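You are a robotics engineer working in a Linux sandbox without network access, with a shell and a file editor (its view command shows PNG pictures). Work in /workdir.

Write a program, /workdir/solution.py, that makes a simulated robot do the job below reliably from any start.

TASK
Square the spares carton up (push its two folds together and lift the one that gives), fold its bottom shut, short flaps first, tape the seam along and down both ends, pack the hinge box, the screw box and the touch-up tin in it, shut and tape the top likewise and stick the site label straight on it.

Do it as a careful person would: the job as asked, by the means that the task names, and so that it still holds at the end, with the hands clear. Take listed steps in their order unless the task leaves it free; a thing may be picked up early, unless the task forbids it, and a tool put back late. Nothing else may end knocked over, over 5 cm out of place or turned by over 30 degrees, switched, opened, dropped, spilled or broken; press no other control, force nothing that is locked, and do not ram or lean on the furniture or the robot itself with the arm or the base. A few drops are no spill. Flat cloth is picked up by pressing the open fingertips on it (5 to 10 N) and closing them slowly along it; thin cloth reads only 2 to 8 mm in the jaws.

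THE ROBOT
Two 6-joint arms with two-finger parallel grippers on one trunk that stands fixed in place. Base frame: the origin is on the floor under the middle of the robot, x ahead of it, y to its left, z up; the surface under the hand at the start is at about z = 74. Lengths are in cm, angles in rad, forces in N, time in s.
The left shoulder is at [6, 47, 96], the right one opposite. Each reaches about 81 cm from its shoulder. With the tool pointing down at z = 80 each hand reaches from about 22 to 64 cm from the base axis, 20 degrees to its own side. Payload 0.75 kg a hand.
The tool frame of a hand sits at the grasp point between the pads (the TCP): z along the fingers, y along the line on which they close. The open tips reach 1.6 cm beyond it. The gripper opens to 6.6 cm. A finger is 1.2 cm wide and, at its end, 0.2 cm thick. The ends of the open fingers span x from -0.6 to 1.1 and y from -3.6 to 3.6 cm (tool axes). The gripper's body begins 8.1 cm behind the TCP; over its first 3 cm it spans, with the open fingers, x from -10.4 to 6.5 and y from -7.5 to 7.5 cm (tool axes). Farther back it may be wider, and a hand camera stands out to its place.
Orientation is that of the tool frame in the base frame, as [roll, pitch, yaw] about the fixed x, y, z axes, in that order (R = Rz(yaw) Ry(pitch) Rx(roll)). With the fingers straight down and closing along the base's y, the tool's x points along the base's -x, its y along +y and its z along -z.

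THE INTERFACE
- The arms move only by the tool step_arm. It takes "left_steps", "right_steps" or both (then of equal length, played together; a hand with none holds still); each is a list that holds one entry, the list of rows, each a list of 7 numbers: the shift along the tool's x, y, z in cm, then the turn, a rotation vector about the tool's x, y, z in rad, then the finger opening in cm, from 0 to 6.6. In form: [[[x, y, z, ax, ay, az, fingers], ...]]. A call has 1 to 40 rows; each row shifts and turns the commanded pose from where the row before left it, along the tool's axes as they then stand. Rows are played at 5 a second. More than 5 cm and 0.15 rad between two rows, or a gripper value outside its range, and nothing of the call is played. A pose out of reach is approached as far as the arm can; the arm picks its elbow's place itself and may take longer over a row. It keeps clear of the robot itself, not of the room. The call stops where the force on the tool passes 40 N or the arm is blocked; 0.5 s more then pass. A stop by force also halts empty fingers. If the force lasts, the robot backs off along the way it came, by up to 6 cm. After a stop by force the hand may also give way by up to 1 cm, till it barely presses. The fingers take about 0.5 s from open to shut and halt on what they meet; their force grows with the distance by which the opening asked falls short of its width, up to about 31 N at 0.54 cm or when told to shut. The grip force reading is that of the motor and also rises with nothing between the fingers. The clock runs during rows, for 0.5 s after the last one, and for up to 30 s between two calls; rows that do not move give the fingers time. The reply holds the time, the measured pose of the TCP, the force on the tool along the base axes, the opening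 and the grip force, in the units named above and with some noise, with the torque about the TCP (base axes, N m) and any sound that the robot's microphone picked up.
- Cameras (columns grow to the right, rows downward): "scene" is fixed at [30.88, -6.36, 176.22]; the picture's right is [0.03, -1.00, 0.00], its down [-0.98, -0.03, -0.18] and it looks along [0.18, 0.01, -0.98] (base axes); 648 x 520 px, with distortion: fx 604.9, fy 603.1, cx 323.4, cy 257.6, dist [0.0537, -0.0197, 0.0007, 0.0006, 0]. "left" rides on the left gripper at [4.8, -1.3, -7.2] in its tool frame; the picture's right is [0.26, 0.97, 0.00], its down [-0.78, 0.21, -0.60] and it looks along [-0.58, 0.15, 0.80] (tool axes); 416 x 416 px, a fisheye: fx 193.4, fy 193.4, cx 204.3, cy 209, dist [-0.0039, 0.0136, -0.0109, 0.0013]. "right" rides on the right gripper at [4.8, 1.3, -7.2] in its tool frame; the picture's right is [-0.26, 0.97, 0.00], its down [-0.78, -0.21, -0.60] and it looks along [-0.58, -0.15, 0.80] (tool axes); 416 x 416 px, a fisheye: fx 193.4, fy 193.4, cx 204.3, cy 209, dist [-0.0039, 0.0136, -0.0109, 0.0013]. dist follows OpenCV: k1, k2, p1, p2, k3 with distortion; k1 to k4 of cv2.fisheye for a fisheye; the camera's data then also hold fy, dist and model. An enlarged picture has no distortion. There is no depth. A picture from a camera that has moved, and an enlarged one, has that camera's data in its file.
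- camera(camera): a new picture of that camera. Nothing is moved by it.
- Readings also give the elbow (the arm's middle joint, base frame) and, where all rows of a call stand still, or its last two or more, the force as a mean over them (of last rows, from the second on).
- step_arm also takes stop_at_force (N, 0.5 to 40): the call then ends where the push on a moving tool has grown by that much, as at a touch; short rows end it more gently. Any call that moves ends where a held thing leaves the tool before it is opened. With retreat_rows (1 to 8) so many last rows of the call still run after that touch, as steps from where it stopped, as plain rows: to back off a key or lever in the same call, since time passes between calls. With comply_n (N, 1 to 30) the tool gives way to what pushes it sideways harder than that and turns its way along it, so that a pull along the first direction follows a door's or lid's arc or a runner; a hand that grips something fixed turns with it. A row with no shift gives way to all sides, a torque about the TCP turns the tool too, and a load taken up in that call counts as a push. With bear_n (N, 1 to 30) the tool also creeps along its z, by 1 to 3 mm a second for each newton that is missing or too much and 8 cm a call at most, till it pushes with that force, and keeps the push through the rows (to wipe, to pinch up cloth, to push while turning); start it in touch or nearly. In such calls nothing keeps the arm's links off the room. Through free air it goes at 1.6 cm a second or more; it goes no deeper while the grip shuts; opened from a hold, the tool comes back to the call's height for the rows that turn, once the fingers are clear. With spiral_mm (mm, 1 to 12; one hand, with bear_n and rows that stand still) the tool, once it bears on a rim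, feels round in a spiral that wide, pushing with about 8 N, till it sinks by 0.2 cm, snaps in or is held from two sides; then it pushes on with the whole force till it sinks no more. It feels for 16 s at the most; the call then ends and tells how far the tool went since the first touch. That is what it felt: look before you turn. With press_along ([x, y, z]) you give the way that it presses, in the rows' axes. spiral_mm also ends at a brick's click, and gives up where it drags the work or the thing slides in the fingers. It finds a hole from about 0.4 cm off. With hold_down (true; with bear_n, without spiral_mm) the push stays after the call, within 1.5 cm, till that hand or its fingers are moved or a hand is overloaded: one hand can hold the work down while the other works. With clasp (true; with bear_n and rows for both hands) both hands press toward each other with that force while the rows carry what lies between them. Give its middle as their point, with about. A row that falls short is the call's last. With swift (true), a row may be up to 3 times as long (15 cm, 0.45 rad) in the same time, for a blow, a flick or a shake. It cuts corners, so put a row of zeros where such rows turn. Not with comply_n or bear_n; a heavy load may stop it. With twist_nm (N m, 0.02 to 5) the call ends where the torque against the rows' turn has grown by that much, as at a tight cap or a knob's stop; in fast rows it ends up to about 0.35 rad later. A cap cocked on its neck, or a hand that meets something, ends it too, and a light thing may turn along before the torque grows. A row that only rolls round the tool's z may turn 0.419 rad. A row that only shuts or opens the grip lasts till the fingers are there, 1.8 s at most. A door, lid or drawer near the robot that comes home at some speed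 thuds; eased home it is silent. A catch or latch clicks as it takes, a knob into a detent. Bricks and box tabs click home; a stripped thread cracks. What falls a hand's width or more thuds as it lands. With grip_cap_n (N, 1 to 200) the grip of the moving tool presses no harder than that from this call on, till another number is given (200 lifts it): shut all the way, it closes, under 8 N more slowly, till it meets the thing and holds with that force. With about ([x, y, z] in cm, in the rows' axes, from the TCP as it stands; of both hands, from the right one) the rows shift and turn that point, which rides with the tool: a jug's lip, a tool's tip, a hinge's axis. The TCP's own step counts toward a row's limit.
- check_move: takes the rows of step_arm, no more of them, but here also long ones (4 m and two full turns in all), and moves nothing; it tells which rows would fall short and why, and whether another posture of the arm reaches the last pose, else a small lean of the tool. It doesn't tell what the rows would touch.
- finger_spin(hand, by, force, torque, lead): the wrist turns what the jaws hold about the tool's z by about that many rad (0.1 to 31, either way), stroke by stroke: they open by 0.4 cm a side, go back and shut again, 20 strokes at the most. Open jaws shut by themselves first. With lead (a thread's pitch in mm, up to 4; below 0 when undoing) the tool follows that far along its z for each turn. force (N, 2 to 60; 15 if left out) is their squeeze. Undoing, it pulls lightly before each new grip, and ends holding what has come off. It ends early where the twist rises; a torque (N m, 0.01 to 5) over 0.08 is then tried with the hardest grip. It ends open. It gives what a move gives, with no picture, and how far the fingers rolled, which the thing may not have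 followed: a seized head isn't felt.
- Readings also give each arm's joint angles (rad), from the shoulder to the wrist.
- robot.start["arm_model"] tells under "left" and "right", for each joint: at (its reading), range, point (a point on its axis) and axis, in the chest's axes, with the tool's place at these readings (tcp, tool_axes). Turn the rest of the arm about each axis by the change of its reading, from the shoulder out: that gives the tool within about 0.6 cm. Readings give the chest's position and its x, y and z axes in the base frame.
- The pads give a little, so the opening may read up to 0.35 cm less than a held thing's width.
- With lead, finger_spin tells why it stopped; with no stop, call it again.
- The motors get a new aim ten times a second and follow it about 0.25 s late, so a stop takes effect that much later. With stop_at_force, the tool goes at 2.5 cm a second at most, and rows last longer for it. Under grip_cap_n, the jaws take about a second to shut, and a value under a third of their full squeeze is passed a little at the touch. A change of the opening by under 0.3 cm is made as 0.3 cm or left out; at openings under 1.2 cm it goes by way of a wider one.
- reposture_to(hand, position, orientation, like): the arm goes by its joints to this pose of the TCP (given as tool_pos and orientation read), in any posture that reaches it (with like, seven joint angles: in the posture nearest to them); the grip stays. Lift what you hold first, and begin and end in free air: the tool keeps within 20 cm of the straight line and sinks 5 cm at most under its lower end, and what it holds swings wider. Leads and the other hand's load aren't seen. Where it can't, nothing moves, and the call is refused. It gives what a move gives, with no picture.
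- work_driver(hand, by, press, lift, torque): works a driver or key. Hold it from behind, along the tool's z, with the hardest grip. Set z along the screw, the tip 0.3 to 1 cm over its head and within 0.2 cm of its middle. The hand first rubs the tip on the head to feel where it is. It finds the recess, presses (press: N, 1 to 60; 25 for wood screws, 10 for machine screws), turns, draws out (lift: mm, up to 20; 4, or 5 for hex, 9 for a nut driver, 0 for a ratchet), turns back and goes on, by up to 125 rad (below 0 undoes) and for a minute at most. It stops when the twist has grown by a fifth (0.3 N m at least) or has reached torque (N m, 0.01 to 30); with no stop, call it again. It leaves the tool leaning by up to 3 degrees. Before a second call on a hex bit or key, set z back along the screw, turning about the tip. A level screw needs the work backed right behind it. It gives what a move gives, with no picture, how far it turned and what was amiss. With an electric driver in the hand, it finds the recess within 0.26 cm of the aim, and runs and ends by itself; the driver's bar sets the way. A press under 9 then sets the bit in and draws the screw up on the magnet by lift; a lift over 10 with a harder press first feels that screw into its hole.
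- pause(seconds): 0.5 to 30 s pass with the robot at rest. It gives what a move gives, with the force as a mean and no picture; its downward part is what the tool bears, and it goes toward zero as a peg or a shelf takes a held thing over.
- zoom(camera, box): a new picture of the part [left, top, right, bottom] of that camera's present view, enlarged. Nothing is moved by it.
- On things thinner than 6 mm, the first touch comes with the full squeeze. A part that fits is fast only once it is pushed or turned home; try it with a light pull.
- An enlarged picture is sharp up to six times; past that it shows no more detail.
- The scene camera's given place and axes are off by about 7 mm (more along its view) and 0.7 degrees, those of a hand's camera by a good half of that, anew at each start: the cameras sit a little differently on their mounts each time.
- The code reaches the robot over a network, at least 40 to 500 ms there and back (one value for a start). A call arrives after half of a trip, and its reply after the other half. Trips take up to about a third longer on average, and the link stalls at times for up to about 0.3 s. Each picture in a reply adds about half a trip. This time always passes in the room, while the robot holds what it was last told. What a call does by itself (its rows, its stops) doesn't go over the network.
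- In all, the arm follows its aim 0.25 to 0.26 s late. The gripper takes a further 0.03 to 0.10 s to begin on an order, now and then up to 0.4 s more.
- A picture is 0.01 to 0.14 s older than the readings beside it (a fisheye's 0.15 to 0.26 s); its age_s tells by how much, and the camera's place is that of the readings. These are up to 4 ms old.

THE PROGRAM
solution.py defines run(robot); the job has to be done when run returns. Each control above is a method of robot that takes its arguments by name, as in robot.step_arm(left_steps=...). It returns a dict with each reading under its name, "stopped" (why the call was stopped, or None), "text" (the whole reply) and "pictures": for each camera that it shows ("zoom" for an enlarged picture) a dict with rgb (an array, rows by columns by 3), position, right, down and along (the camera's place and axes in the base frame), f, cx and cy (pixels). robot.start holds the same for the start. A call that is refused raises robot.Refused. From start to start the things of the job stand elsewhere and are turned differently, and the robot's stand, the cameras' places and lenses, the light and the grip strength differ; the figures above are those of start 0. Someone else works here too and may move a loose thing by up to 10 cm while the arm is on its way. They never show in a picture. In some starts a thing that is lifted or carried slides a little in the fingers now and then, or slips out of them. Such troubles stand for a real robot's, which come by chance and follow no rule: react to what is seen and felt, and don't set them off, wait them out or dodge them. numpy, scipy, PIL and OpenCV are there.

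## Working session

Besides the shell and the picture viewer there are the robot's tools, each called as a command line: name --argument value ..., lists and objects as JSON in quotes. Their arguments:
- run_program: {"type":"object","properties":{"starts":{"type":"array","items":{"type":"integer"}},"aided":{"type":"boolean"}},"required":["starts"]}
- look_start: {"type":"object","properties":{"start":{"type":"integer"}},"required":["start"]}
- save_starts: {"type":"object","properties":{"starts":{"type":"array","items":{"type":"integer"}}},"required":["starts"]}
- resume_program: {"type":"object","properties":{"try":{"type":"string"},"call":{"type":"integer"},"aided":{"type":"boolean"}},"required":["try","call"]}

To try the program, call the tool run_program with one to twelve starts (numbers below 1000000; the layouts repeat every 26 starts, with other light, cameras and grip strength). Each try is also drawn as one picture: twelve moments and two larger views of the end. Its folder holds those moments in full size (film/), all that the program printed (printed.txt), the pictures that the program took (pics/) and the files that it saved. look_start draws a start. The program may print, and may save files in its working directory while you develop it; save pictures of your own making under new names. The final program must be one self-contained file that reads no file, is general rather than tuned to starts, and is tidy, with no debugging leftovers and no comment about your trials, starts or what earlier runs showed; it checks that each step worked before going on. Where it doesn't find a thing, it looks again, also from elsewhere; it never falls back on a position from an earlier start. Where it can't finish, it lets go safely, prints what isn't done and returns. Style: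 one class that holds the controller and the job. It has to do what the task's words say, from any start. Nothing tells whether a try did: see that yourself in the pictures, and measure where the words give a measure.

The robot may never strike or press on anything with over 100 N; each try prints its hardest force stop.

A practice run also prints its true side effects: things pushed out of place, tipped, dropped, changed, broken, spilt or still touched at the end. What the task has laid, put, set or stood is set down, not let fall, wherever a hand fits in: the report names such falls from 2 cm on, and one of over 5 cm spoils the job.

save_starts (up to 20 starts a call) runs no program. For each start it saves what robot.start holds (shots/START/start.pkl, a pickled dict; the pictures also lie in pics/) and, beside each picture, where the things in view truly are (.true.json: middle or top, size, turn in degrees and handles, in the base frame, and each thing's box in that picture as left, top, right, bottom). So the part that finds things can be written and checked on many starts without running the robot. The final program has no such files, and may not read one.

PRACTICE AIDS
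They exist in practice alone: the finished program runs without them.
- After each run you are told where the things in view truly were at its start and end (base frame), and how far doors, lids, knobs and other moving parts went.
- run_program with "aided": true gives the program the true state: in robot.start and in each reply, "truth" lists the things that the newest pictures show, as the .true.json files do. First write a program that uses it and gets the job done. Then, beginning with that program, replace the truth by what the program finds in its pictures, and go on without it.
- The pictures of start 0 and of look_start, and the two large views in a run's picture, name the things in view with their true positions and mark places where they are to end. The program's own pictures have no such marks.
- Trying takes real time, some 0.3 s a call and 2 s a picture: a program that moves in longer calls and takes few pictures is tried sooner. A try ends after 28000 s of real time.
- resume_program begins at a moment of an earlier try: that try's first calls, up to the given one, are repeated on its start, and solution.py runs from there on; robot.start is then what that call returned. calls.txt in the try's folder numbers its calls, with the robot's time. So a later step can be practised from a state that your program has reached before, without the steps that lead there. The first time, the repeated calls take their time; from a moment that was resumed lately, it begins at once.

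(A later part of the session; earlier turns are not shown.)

```bash
cd /workdir/src; ls -la; wc -l *_*.py; grep -n "hanging label" *.py
```

```text
total 260
drwxr-xr-x  2 agent agent  4096 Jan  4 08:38 .
drwxr-xr-x 17 agent agent  4096 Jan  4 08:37 ..
-rw-r--r--  1 agent agent  7776 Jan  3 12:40 10_geom.py
-rw-r--r--  1 agent agent  6007 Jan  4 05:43 20_shapes.py
-rw-r--r--  1 agent agent 33915 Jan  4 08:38 25_scripts.py
-rw-r--r--  1 agent agent  9755 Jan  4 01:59 30_vision.py
-rw-r--r--  1 agent agent 13111 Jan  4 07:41 40_motion.py
-rw-r--r--  1 agent agent  5645 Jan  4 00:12 45_planning.py
-rw-r--r--  1 agent agent  9018 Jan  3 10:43 50_seeing.py
-rw-r--r--  1 agent agent  9176 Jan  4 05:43 55_finding.py
-rw-r--r--  1 agent agent 31110 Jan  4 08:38 60_job.py
-rw-r--r--  1 agent agent    43 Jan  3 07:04 90_run.py
-rw-r--r--  1 agent agent 14049 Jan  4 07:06 dev_overlay.py
-rw-r--r--  1 agent agent  2304 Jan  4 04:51 dry.py
-rwxr-xr-x  1 agent agent   474 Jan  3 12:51 dryall.sh
-rw-r--r--  1 agent agent   414 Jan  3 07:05 ed.py
-rw-r--r--  1 agent agent  1372 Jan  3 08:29 ev.py
-rw-r--r--  1 agent agent  2568 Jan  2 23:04 fake.py
-rw-r--r--  1 agent agent  1034 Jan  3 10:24 gv.py
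-rw-r--r--  1 agent agent  3590 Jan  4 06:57 mc.py
-rwxr-xr-x  1 agent agent   407 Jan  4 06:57 mc.sh
-rwxr-xr-x  1 agent agent   471 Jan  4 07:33 mcs.sh
-rw-r--r--  1 agent agent   389 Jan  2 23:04 mk.py
-rw-r--r--  1 agent agent  1938 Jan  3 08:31 pl.py
-rwxr-xr-x  1 agent agent   315 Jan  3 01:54 st.sh
-rw-r--r--  1 agent agent  2747 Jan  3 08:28 vz.py
-rw-r--r--  1 agent agent  2918 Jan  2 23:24 x_collect.py
-rw-r--r--  1 agent agent  1460 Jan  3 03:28 x_crease.py
-rw-r--r--  1 agent agent  1836 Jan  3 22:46 x_cut.py
-rw-r--r--  1 agent agent   633 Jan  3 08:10 x_flip.py
-rw-r--r--  1 agent agent   829 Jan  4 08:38 x_job.py
-rw-r--r--  1 agent agent   716 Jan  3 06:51 x_label.py
-rw-r--r--  1 agent agent  3171 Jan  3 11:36 x_lever.py
-rw-r--r--  1 agent agent  1923 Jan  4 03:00 x_near.py
-rw-r--r--  1 agent agent  1649 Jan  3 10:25 x_tape.py
   241 10_geom.py
   117 20_shapes.py
   556 25_scripts.py
   180 30_vision.py
   242 40_motion.py
    95 45_planning.py
   136 50_seeing.py
   158 55_finding.py
   575 60_job.py
     4 90_run.py
   234 dev_overlay.py
    52 x_collect.py
    20 x_crease.py
    35 x_cut.py
    17 x_flip.py
    23 x_job.py
    16 x_label.py
    49 x_lever.py
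    41 x_near.py
    32 x_tape.py
  2823 total
20_shapes.py:80:    'hanging label': moved(pose((RIM['upright'] - TABLE + 7.8) * Z, Ry(35)), [part('plain', (5.7, 0, 0), (11.4, 7.6, 0.02))]),
60_job.py:474:            error = self.label_error('hanging label', LABEL_START, self.looks('upright'))
```

```bash
cd /workdir/src; cat 20_shapes.py; cat 60_job.py
```

```text
# ---------------------------------------------------------------- the things

GOODS = {'hinge box': (11.5, 5.2, 3.6), 'screw box': (7.2, 4.8, 3.8), 'tin': (5.1, 5.1, 4.0)}
RIM = {'inverted': 92.8, 'upright': 84.4}  # height of the upper long flaps' creases
LABEL_HEIGHT = 81.5
HANDLE = np.array([-3.45, -1.75, 2.3])  # where the gun is held


def part(colour, middle, size, rounded=False):
    return colour, pose(middle), np.array(size) / 2, rounded


def moved(T, parts):
    return [(colour, T @ frame, half, rounded) for colour, frame, half, rounded in parts]


def wall(rim, i, corner=90):
    """A wall's frame at the rim: x along it, y inward, z up. In the rim's frame, x along the seam, the walls stand at +x, -x, +y, -y."""
    across = cos(corner) * X + sin(corner) * Y
    middle, along = [(12 * X, across), (-12 * X, -across), (8.5 * across, -X), (-8.5 * across, X)][i]
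    inward = np.array([-along[1], along[0], 0])
    return rim @ pose(middle - 0.2 * inward, np.column_stack([along, inward, Z]))


def flap(rim, i, angle, corner=90):
    """The frame of a wall's upper flap, z from the crease to the tip; it is shut at 90."""
    return wall(rim, i, corner) @ pose(-0.4 * Z * (i < 2), Rx(-angle))


def tube(corner, upper=(0, 0, 0, 0), lower=0):
    parts = []
    for i in range(4):
        length, crease = (17, 4.7) if i < 2 else (24, 5.1)
        middle = wall(pose(-5.1 * Z), i, corner)
        parts += moved(middle, [part('card', (0, 0, 0), (length, 0.4, 2 * crease))])
        for end, angle in ((1, upper[i]), (-1, lower)):
            splayed = i > 1 and angle == 0 and min(upper) > 89
            parts += moved(middle @ pose(end * crease * Z, Rx(-end * angle)),
                           [part('any' if splayed else 'card', (0, 0, 4.3 * end), (length - 0.6, 0.4, 8.6))])
    return parts


def hull(rim, top, bottom, corner=90):
    """Points all over the carton's walls between two heights from the rim."""
    sheet = grid(np.linspace(-1, 1, 13), np.linspace(bottom, top, 13), 0).reshape(-1, 3)[:, [0, 2, 1]]
    return np.vstack([app(wall(rim, i, corner), sheet * [8.7 if i < 2 else 12.2, 1, 1]) for i in range(4)])


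def footprint(spot):
    """The part of the standing carton that has to be over the table."""
    return app(placed(spot), [(x, y, 0) for x in (-7.5, 7.5) for y in (-4.5, 4.5)])


def lying(spot):
    """The bottom's rim as the carton lies on a long wall; the spot is that wall's, yaw along the tube, then the corner angle."""
    return placed(spot) @ pose([-5.1, -8.5 * cos(spot[3]), 0.4 + 8.5 * sin(spot[3])], np.column_stack([Y, -Z, -X]))


def slipped(slip):
    """The gun's frame after it has slid along and across its handle and swung between the pads."""
    return pose(HANDLE + [slip[0], 0, slip[1]], Ry(slip[2])) @ pose(-HANDLE)


def printed(colour, size, band):
    """A box with a coloured band (middle, size) on its white lid."""
    return [part('any', (0, 0, size[2] / 2), size), part('white', (0, 0, size[2]), (*size[:2], 0.02)),
            part(colour, (*band[0], size[2]), (*band[1], 0.04))]


SHAPES = {
    'flat': [part('face', (0, -17, 1.35), (10.1, 24, 0.02)), part('face', (0, -16.85, 1.35), (27.3, 23.7, 0.02))]
    + moved(pose([0, -5, 1.35], Rx(-2)), [part('face', (0, 8.5, 0), (9.4, 17, 0.02)), part('face', (0, 8.3, 0), (26.55, 16.6, 0.02))]),
    'hinge box': printed('blue', GOODS['hinge box'], ((0, 1.89), (11.45, 1.42))),
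    'screw box': printed('red', GOODS['screw box'], ((2.59, 0), (2.03, 4.8))),
    'tin': [part('green', (0, 0, 4), (3.53, 3.53, 0.02), True)],
    'gun': [part('red', (3.65, 0.9, 5.5), (7.56, 7.56, 0.02), True), part('orange', (3.65, 0.9, 5.3), (11, 11, 0.02), True),
            part('red', (-8.7, -1.75, 2.8), (12.9, 2.05, 3.2))],
    'leaflet': [part('paper', (1, 0, 0.3), (2, 42, 0.02)), part('any', (7, 0, 0.3), (10, 50, 0.02))],
    'label': [part('pale', (0, 0, 7.5), (11.5, 7.7, 0.02)), part('dark', (2.6, 0, 3.7), (11.8, 12, 7.4))],
    'hanging label': moved(pose((RIM['upright'] - TABLE + 7.8) * Z, Ry(35)), [part('plain', (5.7, 0, 0), (11.4, 7.6, 0.02))]),
    'stuck label': [part('plain', (5.7, 0, RIM['upright'] - TABLE), (11.4, 7.6, 0.02))],
}
BULK = {'gun': [((-8.5, -1.75, 0), (13.6, 2.4, 9.6)), ((11, -3.5, 0), (9, 6, 11.6)),
                *(((3.65, 0.9, 0), (*size, 11.6)) for size in ((11, 5), (8.6, 8.6), (5, 11)))],
        'leaflet': [((13, 0, -9.5), (34, 42, 20))],
        'label': [((2.6, 0, 0), (11.8, 12, 15)), ((0, 0, 0), (11.5, 7.7, 15))], 'tin': [((0, 0, 2), (4.8, 4.8, 4))]}


def shape(name, spot):
    """A thing's parts: colour, frame, half sizes and whether it is a disc."""
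    if name == 'lying':
        return moved(lying(spot), tube(spot[3]))
    if name == 'slip':
        return moved(slipped(spot), SHAPES['gun'])
    if name in RIM:
        return moved(placed(spot, RIM[name]), tube(spot[3], spot[4:], 90 * (name == 'upright')))
    return moved(placed(spot), SHAPES[name])


def bulk(name, spot):
    """The room that a thing takes up, as an obstacle."""
    frame = placed(spot)
    if name in BULK:
        lean = pose(R=Ry(-60 * (name == 'leaflet')))
        return [box for middle, size in BULK[name] for box in block(frame @ lean @ pose(middle), size)]
    signs = np.array(list(itertools.product((-1, 1), repeat=3)))
    corners = np.vstack([app(inv(frame) @ p[1], signs * p[2]) for p in shape(name, spot)])
    low, high = corners.min(axis=0) * [1, 1, 0], corners.max(axis=0)
    return block(frame @ pose((low + high) / 2), high - low)


CARTON = ('flat', 'lying', 'inverted', 'upright')
SEARCH = {'flat': ((44, -13, 0), 22), 'label': ((57, 14, 0), 22), 'leaflet': ((68, -20, 0), 18), 'gun': ((49, -55, 0), 20),
          **dict.fromkeys(GOODS, ((44, 18, 0), 30))}  # the part of the bench in which each thing is first looked for
TURNS = {'flat': range(-48, 49, 4), 'label': range(-60, 61, 6), 'leaflet': range(-20, 21, 2), 'gun': range(-180, 180, 6),
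         'hinge box': range(0, 360, 10), 'screw box': range(0, 360, 12), 'tin': [0]}


    # ------------------------------------------------------------ making room

    def plan(self):
        """Chooses where on this bench each part of the work is done."""
        def shutting(state, spot):
            rim, later = placed(spot, RIM[state]), placed(spot + DRIFT[state], RIM[state])
            return [*tucking(rim), *closing(later), *taping(state, spot + DRIFT[state], gun_grip(), NEAR[state]),
                    dict(rests=footprint(spot), passes=hull(placed(spot), 18, 0)), *(labelling(later, label_grip()) if state == 'upright' else ())]

        def starting(state, spot):
            return creasing(state, np.r_[spot[:3], 90]) + carrying(state, spot, at['shut', state])

        def turning(spot):
            return sliding((at['shut', 'inverted'] + spot) / 2, spot) + flipping(spot, spot) + carrying('upright', spot, spot, SPLAY)[:5]

        def filling(spot):
            return packing('hinge box', spot)[:3] + packing('screw box', spot)[:3]
        at, feeder = self.stations, self.spots['label'][:2]
        at['gun'] = self.spots['gun']
        for name, script, usual in (
                (('shut', 'inverted'), lambda spot: shutting('inverted', spot), (38, -11, 148)),
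                (('shut', 'upright'), lambda spot: shutting('upright', spot), (40.5, -11.5, 146)),
                ('square', lambda v: squaring(v[:3], v[3]), (44.5, np.clip(self.spots['flat'][1], -14, -6), 0, 1)),
                (('crease', 'inverted'), lambda v: standing_up(np.r_[at['square'][:3], 76], v[3:], v[:3])[4:] + starting('inverted', v),
                 (*np.clip(feeder - (16, 18), (36, -5), (39, -2)), 90, *np.clip(feeder - (21, 22), (33, -12), (38, -2)), 1)),
                ('flip', turning, (40, -10, 175)),
                (('crease', 'upright'), lambda spot: carrying('upright', at['flip'], spot) + filling(spot) + starting('upright', spot), (40, -2, 90))):
            at[name] = self.arrange(script, usual)
            self.reserve(script(at[name]))
        self.planned['packing'] = block(placed(at['crease', 'upright']), [27, 20, 40])

    def reserve(self, script):
        """Adds what a script sweeps near the table to the zone that is kept free of the goods."""
        balls = np.vstack([self.zone, *self.trace(script)[2]])
        self.zone = balls[balls[:, 2] - balls[:, 3] < TABLE + 7]

    def serves(self, spot, station, script, slack):
        """Whether a script that is planned for a station can be played at this spot with no more than this loss of room."""
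        here, there = (self.margins(script(place), FIXED) for place in (spot, station))
        return change(spot, station) < 1 or abs(spot[2] - station[2]) < 8 and np.all(here > np.minimum(there, 1.8) - slack)

    def make_room(self, script=()):
        """Sets aside the goods that lie in the way of the work, this script included, or where the carton would keep the hand from them."""
        def in_the_way(name):
            room = min(gap(self.zone, self.obstacles[name]) - 1.5, self.best_hold(name, True, ('plate', 'label', 'packing'))[1] - 0.3)
            return room < -self.parked.count(name) ** 2
        self.reserve(script)
        for _ in range(6):
            crowding = list(filter(in_the_way, GOODS))
            if not crowding:
                return
            name = max(crowding, key=lambda name: min(1, self.best_hold(name, False)[1]))
            self.park(name, self.pick(name, False))
        raise RuntimeError('the goods are still in the way')

    def free_spot(self, name, hold):
        """A free spot, not far off, for the thing in the left hand."""
        def worth(spot):
            outline = app(placed(spot), ring)
            balls = np.column_stack([outline, np.zeros(len(outline))])
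            room = min(outline[:, 0].min() - self.edges[0], self.edges[1] - outline[:, 1].max(), 58 - norm((spot - shoulder('left'))[:2]),
                       gap(self.zone, bulk(name, spot)) - 1.5, gap(balls, self.planned['packing']) - 8,
                       *(gap(balls, self.obstacles[other]) - 2 for other in ('label', 'carton', *GOODS) if other in self.obstacles))
            return min(room, 2.5) - 0.02 * norm((spot - self.spots[name])[:2])
        ring = np.array(list(itertools.product((-0.5, 0, 0.5), (-0.5, 0.5), [0.5]))) * GOODS[name]
        spots = [np.array(spot) for spot in itertools.product(np.arange(self.edges[0] + 4, 62, 2), np.arange(self.edges[1] - 4.5, 12, -2), (0, 90))]
        options = [(spot + [0, 0, turn],) for spot in sorted(spots, key=worth, reverse=True)[:15] for turn in (0, 180)]
        return self.choose(lambda spot: parking(name, spot, hold), options, self.obstacles.keys() - {'table'})[0][0]

    def best_hold(self, name, to_pack, names=None):
        """The hold on one of the goods and the way to lift it that keep clear of all else, and the room that they leave."""
        spot, length = self.spots[name], GOODS[name][0]
        away = -2.5 * Rz(self.spots['label'][2])[:, 0]
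        turns = sorted(range(0, 360, 30) if name == 'tin' else (0, 180), key=lambda turn: abs(wrap(spot[2] + turn + 20)))
        alongs = [0] if name == 'tin' else np.array((0.7, 0.4, 1) if to_pack else (0, 1, -1)) * 0.35 * (length - 5)
        styles = itertools.product((0, 16, -16), (0 * away, away), alongs, [PITCH] if to_pack else [0, 19, 35], turns)
        options = [(goods_hold(name, along, turn, pitch), draw, tilt) for tilt, draw, along, pitch, turn in styles]
        return self.choose(functools.partial(taking, name, spot), options, names or self.obstacles.keys() - {'table', name})

    def pick(self, name, to_pack):
        """Takes one of the goods with the left hand; gives the hand's pose in the thing's frame."""
        def script():
            if not chosen or change(chosen['spot'], self.spots[name]) >= 1.5:
                chosen.update(spot=self.spots[name], style=self.best_hold(name, to_pack)[0])
            return taking(name, self.spots[name], *chosen['style'])
        chosen = {}
        steps = self.approach(name, script, 'left')
        self.play(steps, 1, 4)
        self.check_width(name)
        hold = chosen['style'][0] @ inv(self.aim('left')) @ self.tool('left')
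        del self.obstacles[name]
        self.in_hand, self.load['left'] = (name, hold), goods_load(name, hold)
        self.play(steps[4:])
        return hold

    def check_width(self, name):
        if abs(self.width('left') - GOODS[name][1] - 0.05) > 0.6:
            raise RuntimeError(f'the {name} is not in the jaws')

    def put(self, name, script):
        try:
            self.play(script, 0, 3)
            self.check_width(name)
            if (self.tool('left') - self.aim('left'))[2, 3] > 1.3:
                raise RuntimeError(f'the {name} did not come down to its place')
        except RuntimeError:
            if self.tool('left')[2, 3] < script[0]['left'][2, 3] - 2:
                self.move(left=script[0]['left'], speed=8)
            raise
        self.leave(*self.in_hand)
        self.play(script, 3)

    def leave(self, name, hold):
        """Notes that the thing which the left hand carried now lies under that hand."""
        T, self.in_hand = self.tool('left') @ inv(hold), None
        self.note(name, np.r_[T[:2, 3], math.degrees(math.atan2(T[1, 0], T[0, 0]))])

    def park(self, name, hold):
        self.put(name, parking(name, self.free_spot(name, hold), hold))
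        self.parked.append(name)
        self.find(name, [self.look('left')], 5)

    # ------------------------------------------------------------ making up the carton

    def bring_flat(self):
        """Brings the flat carton to where both hands can square it."""
        def direct(spot):
            return self.best(functools.partial(dragging, spot, station), DRAGS, FIXED)

        def by_way_of(step):
            via = self.spots['flat'] + step
            return dragging(self.spots['flat'], via, {'right': (0, -9, 1.3)}) + direct(via)

        def script():
            spot, steps = self.spots['flat'], direct(self.spots['flat'])
            if self.margins(steps, ('label', 'gun')).min() > -1.5 or change(spot, station) < 4:
                return steps
            return self.best(by_way_of, [(6 * Rz(heading)[0],) for heading in range(0, 360, 45)], FIXED)[:4]
        station, aside = self.stations['square'][:3], self.stations['square'][3]
        for slack in np.linspace(0.7, 1.6, 7):
            if self.serves(self.locate('flat'), station, lambda spot: squaring(spot, aside), slack):
                return
            self.make_room(script())
            self.play(self.approach('flat', script))
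            self.note('flat', station)
            self.withdraw()
        raise RuntimeError('the flat carton does not follow the hands')

    def lever(self):
        """Pushes the folds together and lifts the right one. Pushed too low, it does not give; too high, the pad slips over it."""
        def span():
            return norm(app(self.tool('left'), [0.6, 0, 1.6]) - app(self.tool('right'), BLADE))
< truncated lines 271-410 >
...--------------------------------------------- tape and label

    def take_gun(self):
        self.set_gun_right()
        steps = self.approach('gun', lambda: self.best(fetching, itertools.product([self.spots['gun']], TWISTS, ROLLS), NEAR_GUN), 'right')
        if change(self.spots['gun'], self.stations['gun']) > 5:  # someone has given it a new place
            self.stations['gun'] = self.spots['gun']
        self.play(steps, 1, 5)
        if not 1.6 < self.width('right') < 2.6:
            raise RuntimeError('the gun is not in the jaws')
        del self.obstacles['gun']
        self.grip_on_gun = gun_grip()
        self.play(steps, 5)

    def check_grip(self):
        """Sees how the gun now sits in the right hand."""
        views = [self.look('right'), self.look('scene')]
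        T = gun_grip(self.prised()) @ inv(self.tool('right'))
        views[0]['arms'], views[1]['arms'] = np.zeros((0, 4)), carried(T, views[1]['arms'][:-len(GUN_BALLS) - 8])
        for view in views:
            view.update(mount=T @ self.eye(view), camera='known')
        spots, shares = max((self.fit(views, {'slip': (0, 0, swing)}, (1.2, 0.7, 0.4, 0.2, 0.15)) for swing in (-12, -3, 6, 16, 28, 40)),
                            key=lambda result: result[1]['slip'] - 0.006 * abs(result[0]['slip'][2]))
        if shares['slip'] < 0.3 or not 1.6 < self.width('right') < 2.6:
            raise RuntimeError('the gun has slipped')
        self.grip_on_gun = inv(slipped(spots['slip'])) @ gun_grip()
        self.load['right'] = gun_load(self.grip_on_gun)

    def lay_gun_down(self):
        options = [(self.stations['gun'] + [0, 0, turn], self.grip_on_gun, roll) for turn in TWISTS for roll in (*ROLLS, 0)]
        option = self.choose(returning, options, NEAR_GUN)[0]
        self.play(returning(*option))
        self.note('gun', option[0])

    def set_gun_right(self):
        """Slides the gun back to its place if it has come to lie elsewhere; where the wrist cannot turn so far, in stages."""
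        def style():
            start = self.spots['gun']
            way = np.r_[(home - start)[:2], wrap(home[2] - start[2])]
            ends = [start + way * share for share in (1, (1, 1, 0.5), (1, 1, 0), 0.5)]
            return self.choose(shunting, ((start, end, turn, *lean) for lean in LEANS for end in ends for turn in (0, 180)), NEAR_GUN)[0]
        home = self.stations['gun']
        for _ in range(6):
            if change(self.spots['gun'], home) < 4:
                return
            self.approach('gun', lambda: shunting(*style()), 'right')
            option = style()
            self.play(shunting(*option))
            self.note('gun', option[1])
            self.withdraw('right')
            self.locate('gun')
        raise RuntimeError('the gun does not stay in its place')

    def tape_script(self):
        """The script for taping, in the style that suits this bench and the way in which the gun now sits in the hand."""
        self.check_grip()
        if self.grip_on_gun[2, 2] > -cos(20):
            raise RuntimeError('the gun has swung too far in the jaws')
        script = functools.partial(taping, self.state, self.spots[self.state], self.grip_on_gun, near=NEAR[self.state])
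        for name, values in TAPING.items():
            (value,), _ = self.choose(lambda value: script(**{name: value}), zip(values), ('plate', 'label', 'leaflet'))
            script = functools.partial(script, **{name: value})
        return script

    def prised(self):
        """How far the gun is turned between the jaws, to judge by their width."""
        return 48 * max(0, self.width('right') - 2.2)

    def lay_tape(self, script, number, aside):
        """Plays a step of the taping, and again harder and to each side till the tape is heard to take; gives how far aside that was."""
        rips, step = self.heard.count('rip'), script(prised=self.prised(), aside=aside)[number]
        self.play([step])
        if 'rolls' not in step or self.heard.count('rip') > rips:
            return aside
        if step['rolls'][2] < 0 and all('rolls' in script()[number + i] for i in (-1, 1)) and self.prised() > 3:  # the roller has run ahead
            return aside
        for gain, more in ((1.25, 0), (1.25, 1.1), (1.25, -1.1), (1.5, 0), (1.5, 1.6), (1.5, -1.6)):
            steps = script(prised=self.prised(), aside=aside + more)
            self.play(retracing(steps[number - 1], steps[number], gain if self.prised() < 5 else 1.1))
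            if self.heard.count('rip') > rips:
                return aside + more
        return None

    def tape(self):
        """Tapes the carton. One silent stretch may have been laid along with the one before it, but not two."""
        self.move(push={'left': -26 * Z})
        self.take_gun()
        self.play(self.tape_script()(), 0, 1)
        script, aside, silent, self.heard = self.tape_script(), 0, True, []
        for number, step in list(enumerate(script()))[1:]:
            taken = self.lay_tape(script, number, aside)
            if taken is None and silent:
                raise RuntimeError('the tape does not take')
            if 'rolls' in step:
                aside, silent = (aside, True) if taken is None else (taken, False)
        if 'snap' not in self.heard:
            raise RuntimeError('the tape was not cut')

    def shut(self):
        self.fold_longs()
        self.attempt(self.tape, self.find_seam, ['right'])

    def lay_gun_aside(self):
        if self.load['right']['weight']:
            self.check_grip()
            self.lay_gun_down()
        self.withdraw()
        self.locate('gun')
        self.set_gun_right()

    def check_tape(self):
        """Looks the tape over, and lays a second strip if the first has left a stretch bare."""
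        self.lay_gun_aside()
        if not self.taped():
            self.report('a stretch of the tape is missing')
            self.withdraw()
            self.play(steadying(placed(self.spots[self.state], RIM[self.state])))
            self.find_seam()
            self.attempt(self.tape, self.find_seam, ['right'])
            self.lay_gun_aside()
            if not self.taped():
                print('A stretch of the tape still seems to be missing.')
        self.withdraw()

    def taped(self):
        """Whether the tape is seen down both ends and along the seam."""
        rim, across = placed(self.spots[self.state], RIM[self.state]), (-1.2, 1.2, -5, 5)
        seam, end = grid(np.arange(-11, 12), across, 0), grid((-1.2, -3, -4.9), across, 12.2)[..., ::-1]
        sights = {hand: self.choose(peering, itertools.product([hand], [rim], (15, 30, 45, 55)), self.obstacles) for hand in HANDS}
        hands = [hand for hand in HANDS if sights[hand][1] > -2]
        for hand in hands:
            self.play(peering(*sights[hand][0]))
        self.locate(self.state)
        if any(self.band(view, end * (SIDE[view['camera']], 1, 1)) < 1 for view in self.latest if view['camera'] in hands):
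            return False
        if self.band(self.latest[-1], seam) < 0.3:
            self.inspect(0, 0)
        return any(self.band(view, seam) >= 0.3 for view in self.latest)

    def band(self, view, points):
        """In what share of these rows of points on the carton a view shows the first two browner than the last two."""
        maps, weights = self.overhead([view], app(placed(self.spots[self.state], RIM[self.state]), points), ['rosy'])
        return np.mean((maps['rosy'] @ (0.5, 0.5, -0.5, -0.5) > 0.022) & (weights[0].min(axis=1) > 0.4))

    def clear_feeder(self):
        """Chooses how to take the label, and draws the carton aside if it is in the way of that."""
        def sequel(turn, step):
            return drawing('upright', start, start + step) * bool(step.any()) + labelling(placed(start + step, RIM['upright']), label_grip(turn))

        def roomy(turn, step):
            return gap(swept[turn], bulk('upright', start + step)) > min(3, 1 + norm(step))
        peels = {turn: peeling(self.spots['label'], label_grip(turn)) for turn in (-15, -30, -45)}
        rooms = {turn: min(0.8, self.margins(script, ['plate']).min()) for turn, script in peels.items()}
        swept = {turn: np.vstack(self.trace(peels[turn])[2]) for turn in peels if rooms[turn] == max(rooms.values())}
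        steps = np.pad(list(itertools.product(range(-8, 9, 2), range(-26, 1, 2))), ((0, 0), (0, 6)))
        options = sorted(itertools.product(swept, steps), key=lambda option: norm(option[1]) - 0.6 * option[0])
        for _ in range(4):
            start = self.spots['upright']
            (turn, step), _ = self.choose(sequel, (option for option in options if roomy(*option)), FIXED)
            if not step.any():
                return label_grip(turn)
            self.play(self.approach('upright', lambda: drawing('upright', self.spots['upright'], start + step)))
            self.review('upright', start + step)
        raise RuntimeError('the carton is still in front of the feeder')

    def peel_label(self):
        self.load['left'] = NO_LOAD
        self.grip_on_label = self.clear_feeder()
        steps = self.approach('label', lambda: peeling(self.spots['label'], self.grip_on_label))
        self.play(steps, 0, 4)
        if self.width('left') > 0.35:
            raise RuntimeError('the jaws have caught the feeder')
        self.play(steps, 4)

    def lay_label(self):
        """Hangs the label over the lid, sets it straight and lays it down."""
        def script():
            return labelling(placed(self.spots['upright'], RIM['upright']), self.grip_on_label)
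        self.inspect(-4, -5)
        self.play(self.approach('upright', script), 0, 2)
        for _ in range(4):
            error = self.label_error('hanging label', LABEL_START, self.looks('upright'))
            if change(error, (0, 0, 0)) < 0.5:
                break
            self.grip_on_label = inv(placed(0.65 * error, 0)) @ self.grip_on_label
            self.play(script(), 0, 2)
        self.play(script(), 2)

    def stick_label(self):
        if self.grip_on_label is None or self.seek('label', self.spots['label'], [self.look('scene')])[0] > 0.55:
            self.peel_label()
        if self.load['left'] is LABEL_LOAD:
            self.lay_label()
        self.withdraw('left')
        self.play(smoothing(placed(self.spots['upright'], RIM['upright'])))
        self.inspect(-4, -3)
        if change(self.label_error('stuck label', LABEL_START + 1.6 * X, self.latest), (0, 0, 0)) > 2:
            print('The label is on the carton, but not straight.')
        self.withdraw()

    def label_error(self, name, place, views):
        """How far the label's near edge is off this place on the lid, and how far it is turned against the seam."""
        carton = self.spots['upright']
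        frame = placed(carton) @ pose(place)
        spots, shares = max((self.fit(views, {name: np.r_[frame[:2, 3], carton[2] + turn]}, (2, 1.2, 0.7, 0.4, 0.3)) for turn in (180, 165, 195, 150, 210)),
                            key=lambda result: result[1][name])
        if shares[name] < 0.3:
            raise RuntimeError('the label is not over the carton')
        return np.r_[app(inv(frame), [*spots[name][:2], 0])[:2], wrap(spots[name][2] - carton[2] - 180)]

    # ------------------------------------------------------------ the whole job

    def let_go(self, hands):
        """Frees the hands from the work; what they carry is put down first."""
        with contextlib.suppress(RuntimeError):
            self.relax(*hands)
        loaded = [hand for hand in hands if self.load[hand]['weight'] and self.width(hand) > 1.2]
        empty = [hand for hand in hands if hand not in loaded and self.load[hand] is not LABEL_LOAD]
        self.load.update(dict.fromkeys(empty, NO_LOAD))
        dropped = self.in_hand if 'left' in empty else None
        if dropped:
            self.leave(*dropped)
        self.move(jaws={hand: np.clip(self.width(hand) + 1, 3, 6.6) if hand in empty else self.jaw[hand] for hand in hands}, wait=2)
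        for hand in hands:
            with contextlib.suppress(RuntimeError):
                self.move(**{hand: shifted(back(self.aim(hand), 3), 3 * Z)}, speed=8)
            if hand == 'left' and hand in loaded:
                self.park(*self.in_hand)
            elif hand in loaded:
                with contextlib.suppress(RuntimeError):
                    self.check_grip()
                self.lay_gun_down()
            self.withdraw(hand)
        if dropped:
            self.find(dropped[0], [self.look('scene')])
        if self.stations and 'gun' not in self.obstacles:
            self.locate('gun', reach=24)

    def give_up(self, hand):
        """Frees a hand for good; what it cannot put in its place, it lowers till it touches and leaves there."""
        with contextlib.suppress(RuntimeError):
            self.let_go([hand])
        if self.load[hand]['weight']:
            with contextlib.suppress(RuntimeError):
                self.move(**{hand: shifted(self.aim(hand), (TABLE + 2.4 - self.aim(hand)[2, 3]) * Z)}, stop_at_force=18)
            self.load[hand] = NO_LOAD
            self.let_go([hand])

    def attempt(self, step, check, hands=HANDS, tries=5):
        """Does a step; after a mishap it frees these hands, checks how things stand and starts the step anew."""
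        for number in range(tries):
            try:
                if number:
                    self.let_go(hands)
                if number and self.stations:
                    check()
                return step()
            except RuntimeError as mishap:
                if number == tries - 1:
                    raise
                self.report(mishap)

    def report(self, mishap):
        print(f'Trying again, as {mishap}.')

    def work(self):
        steps = [('look the bench over', self.survey), ('plan the work', self.plan), ('make room', self.make_room),
                 ('square the carton up', self.square_up), ('stand it bottom up', self.stand_up),
                 ('fold the short bottom flaps', self.fold_shorts), ('shut and tape the bottom', self.shut),
                 ('check the bottom tape', self.check_tape), ('turn the carton over', self.turn_over),
                 *((f'pack the {name}', functools.partial(self.pack, name)) for name in GOODS),
                 ('fold the short top flaps', self.fold_shorts), ('shut and tape the top', self.shut), ('check the top tape', self.check_tape),
                 ('stick the label on', self.stick_label)]
        for number, (_, step) in enumerate(steps):
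            try:
                self.attempt(step, self.identify)
            except Exception as mishap:
                print(f'Stopping, as {mishap}. Not done: {", ".join(what for what, _ in steps[number:])}.')
                for hand in HANDS:
                    with contextlib.suppress(RuntimeError):
                        self.give_up(hand)
                return
        print('The carton is packed, taped and labelled.')
```

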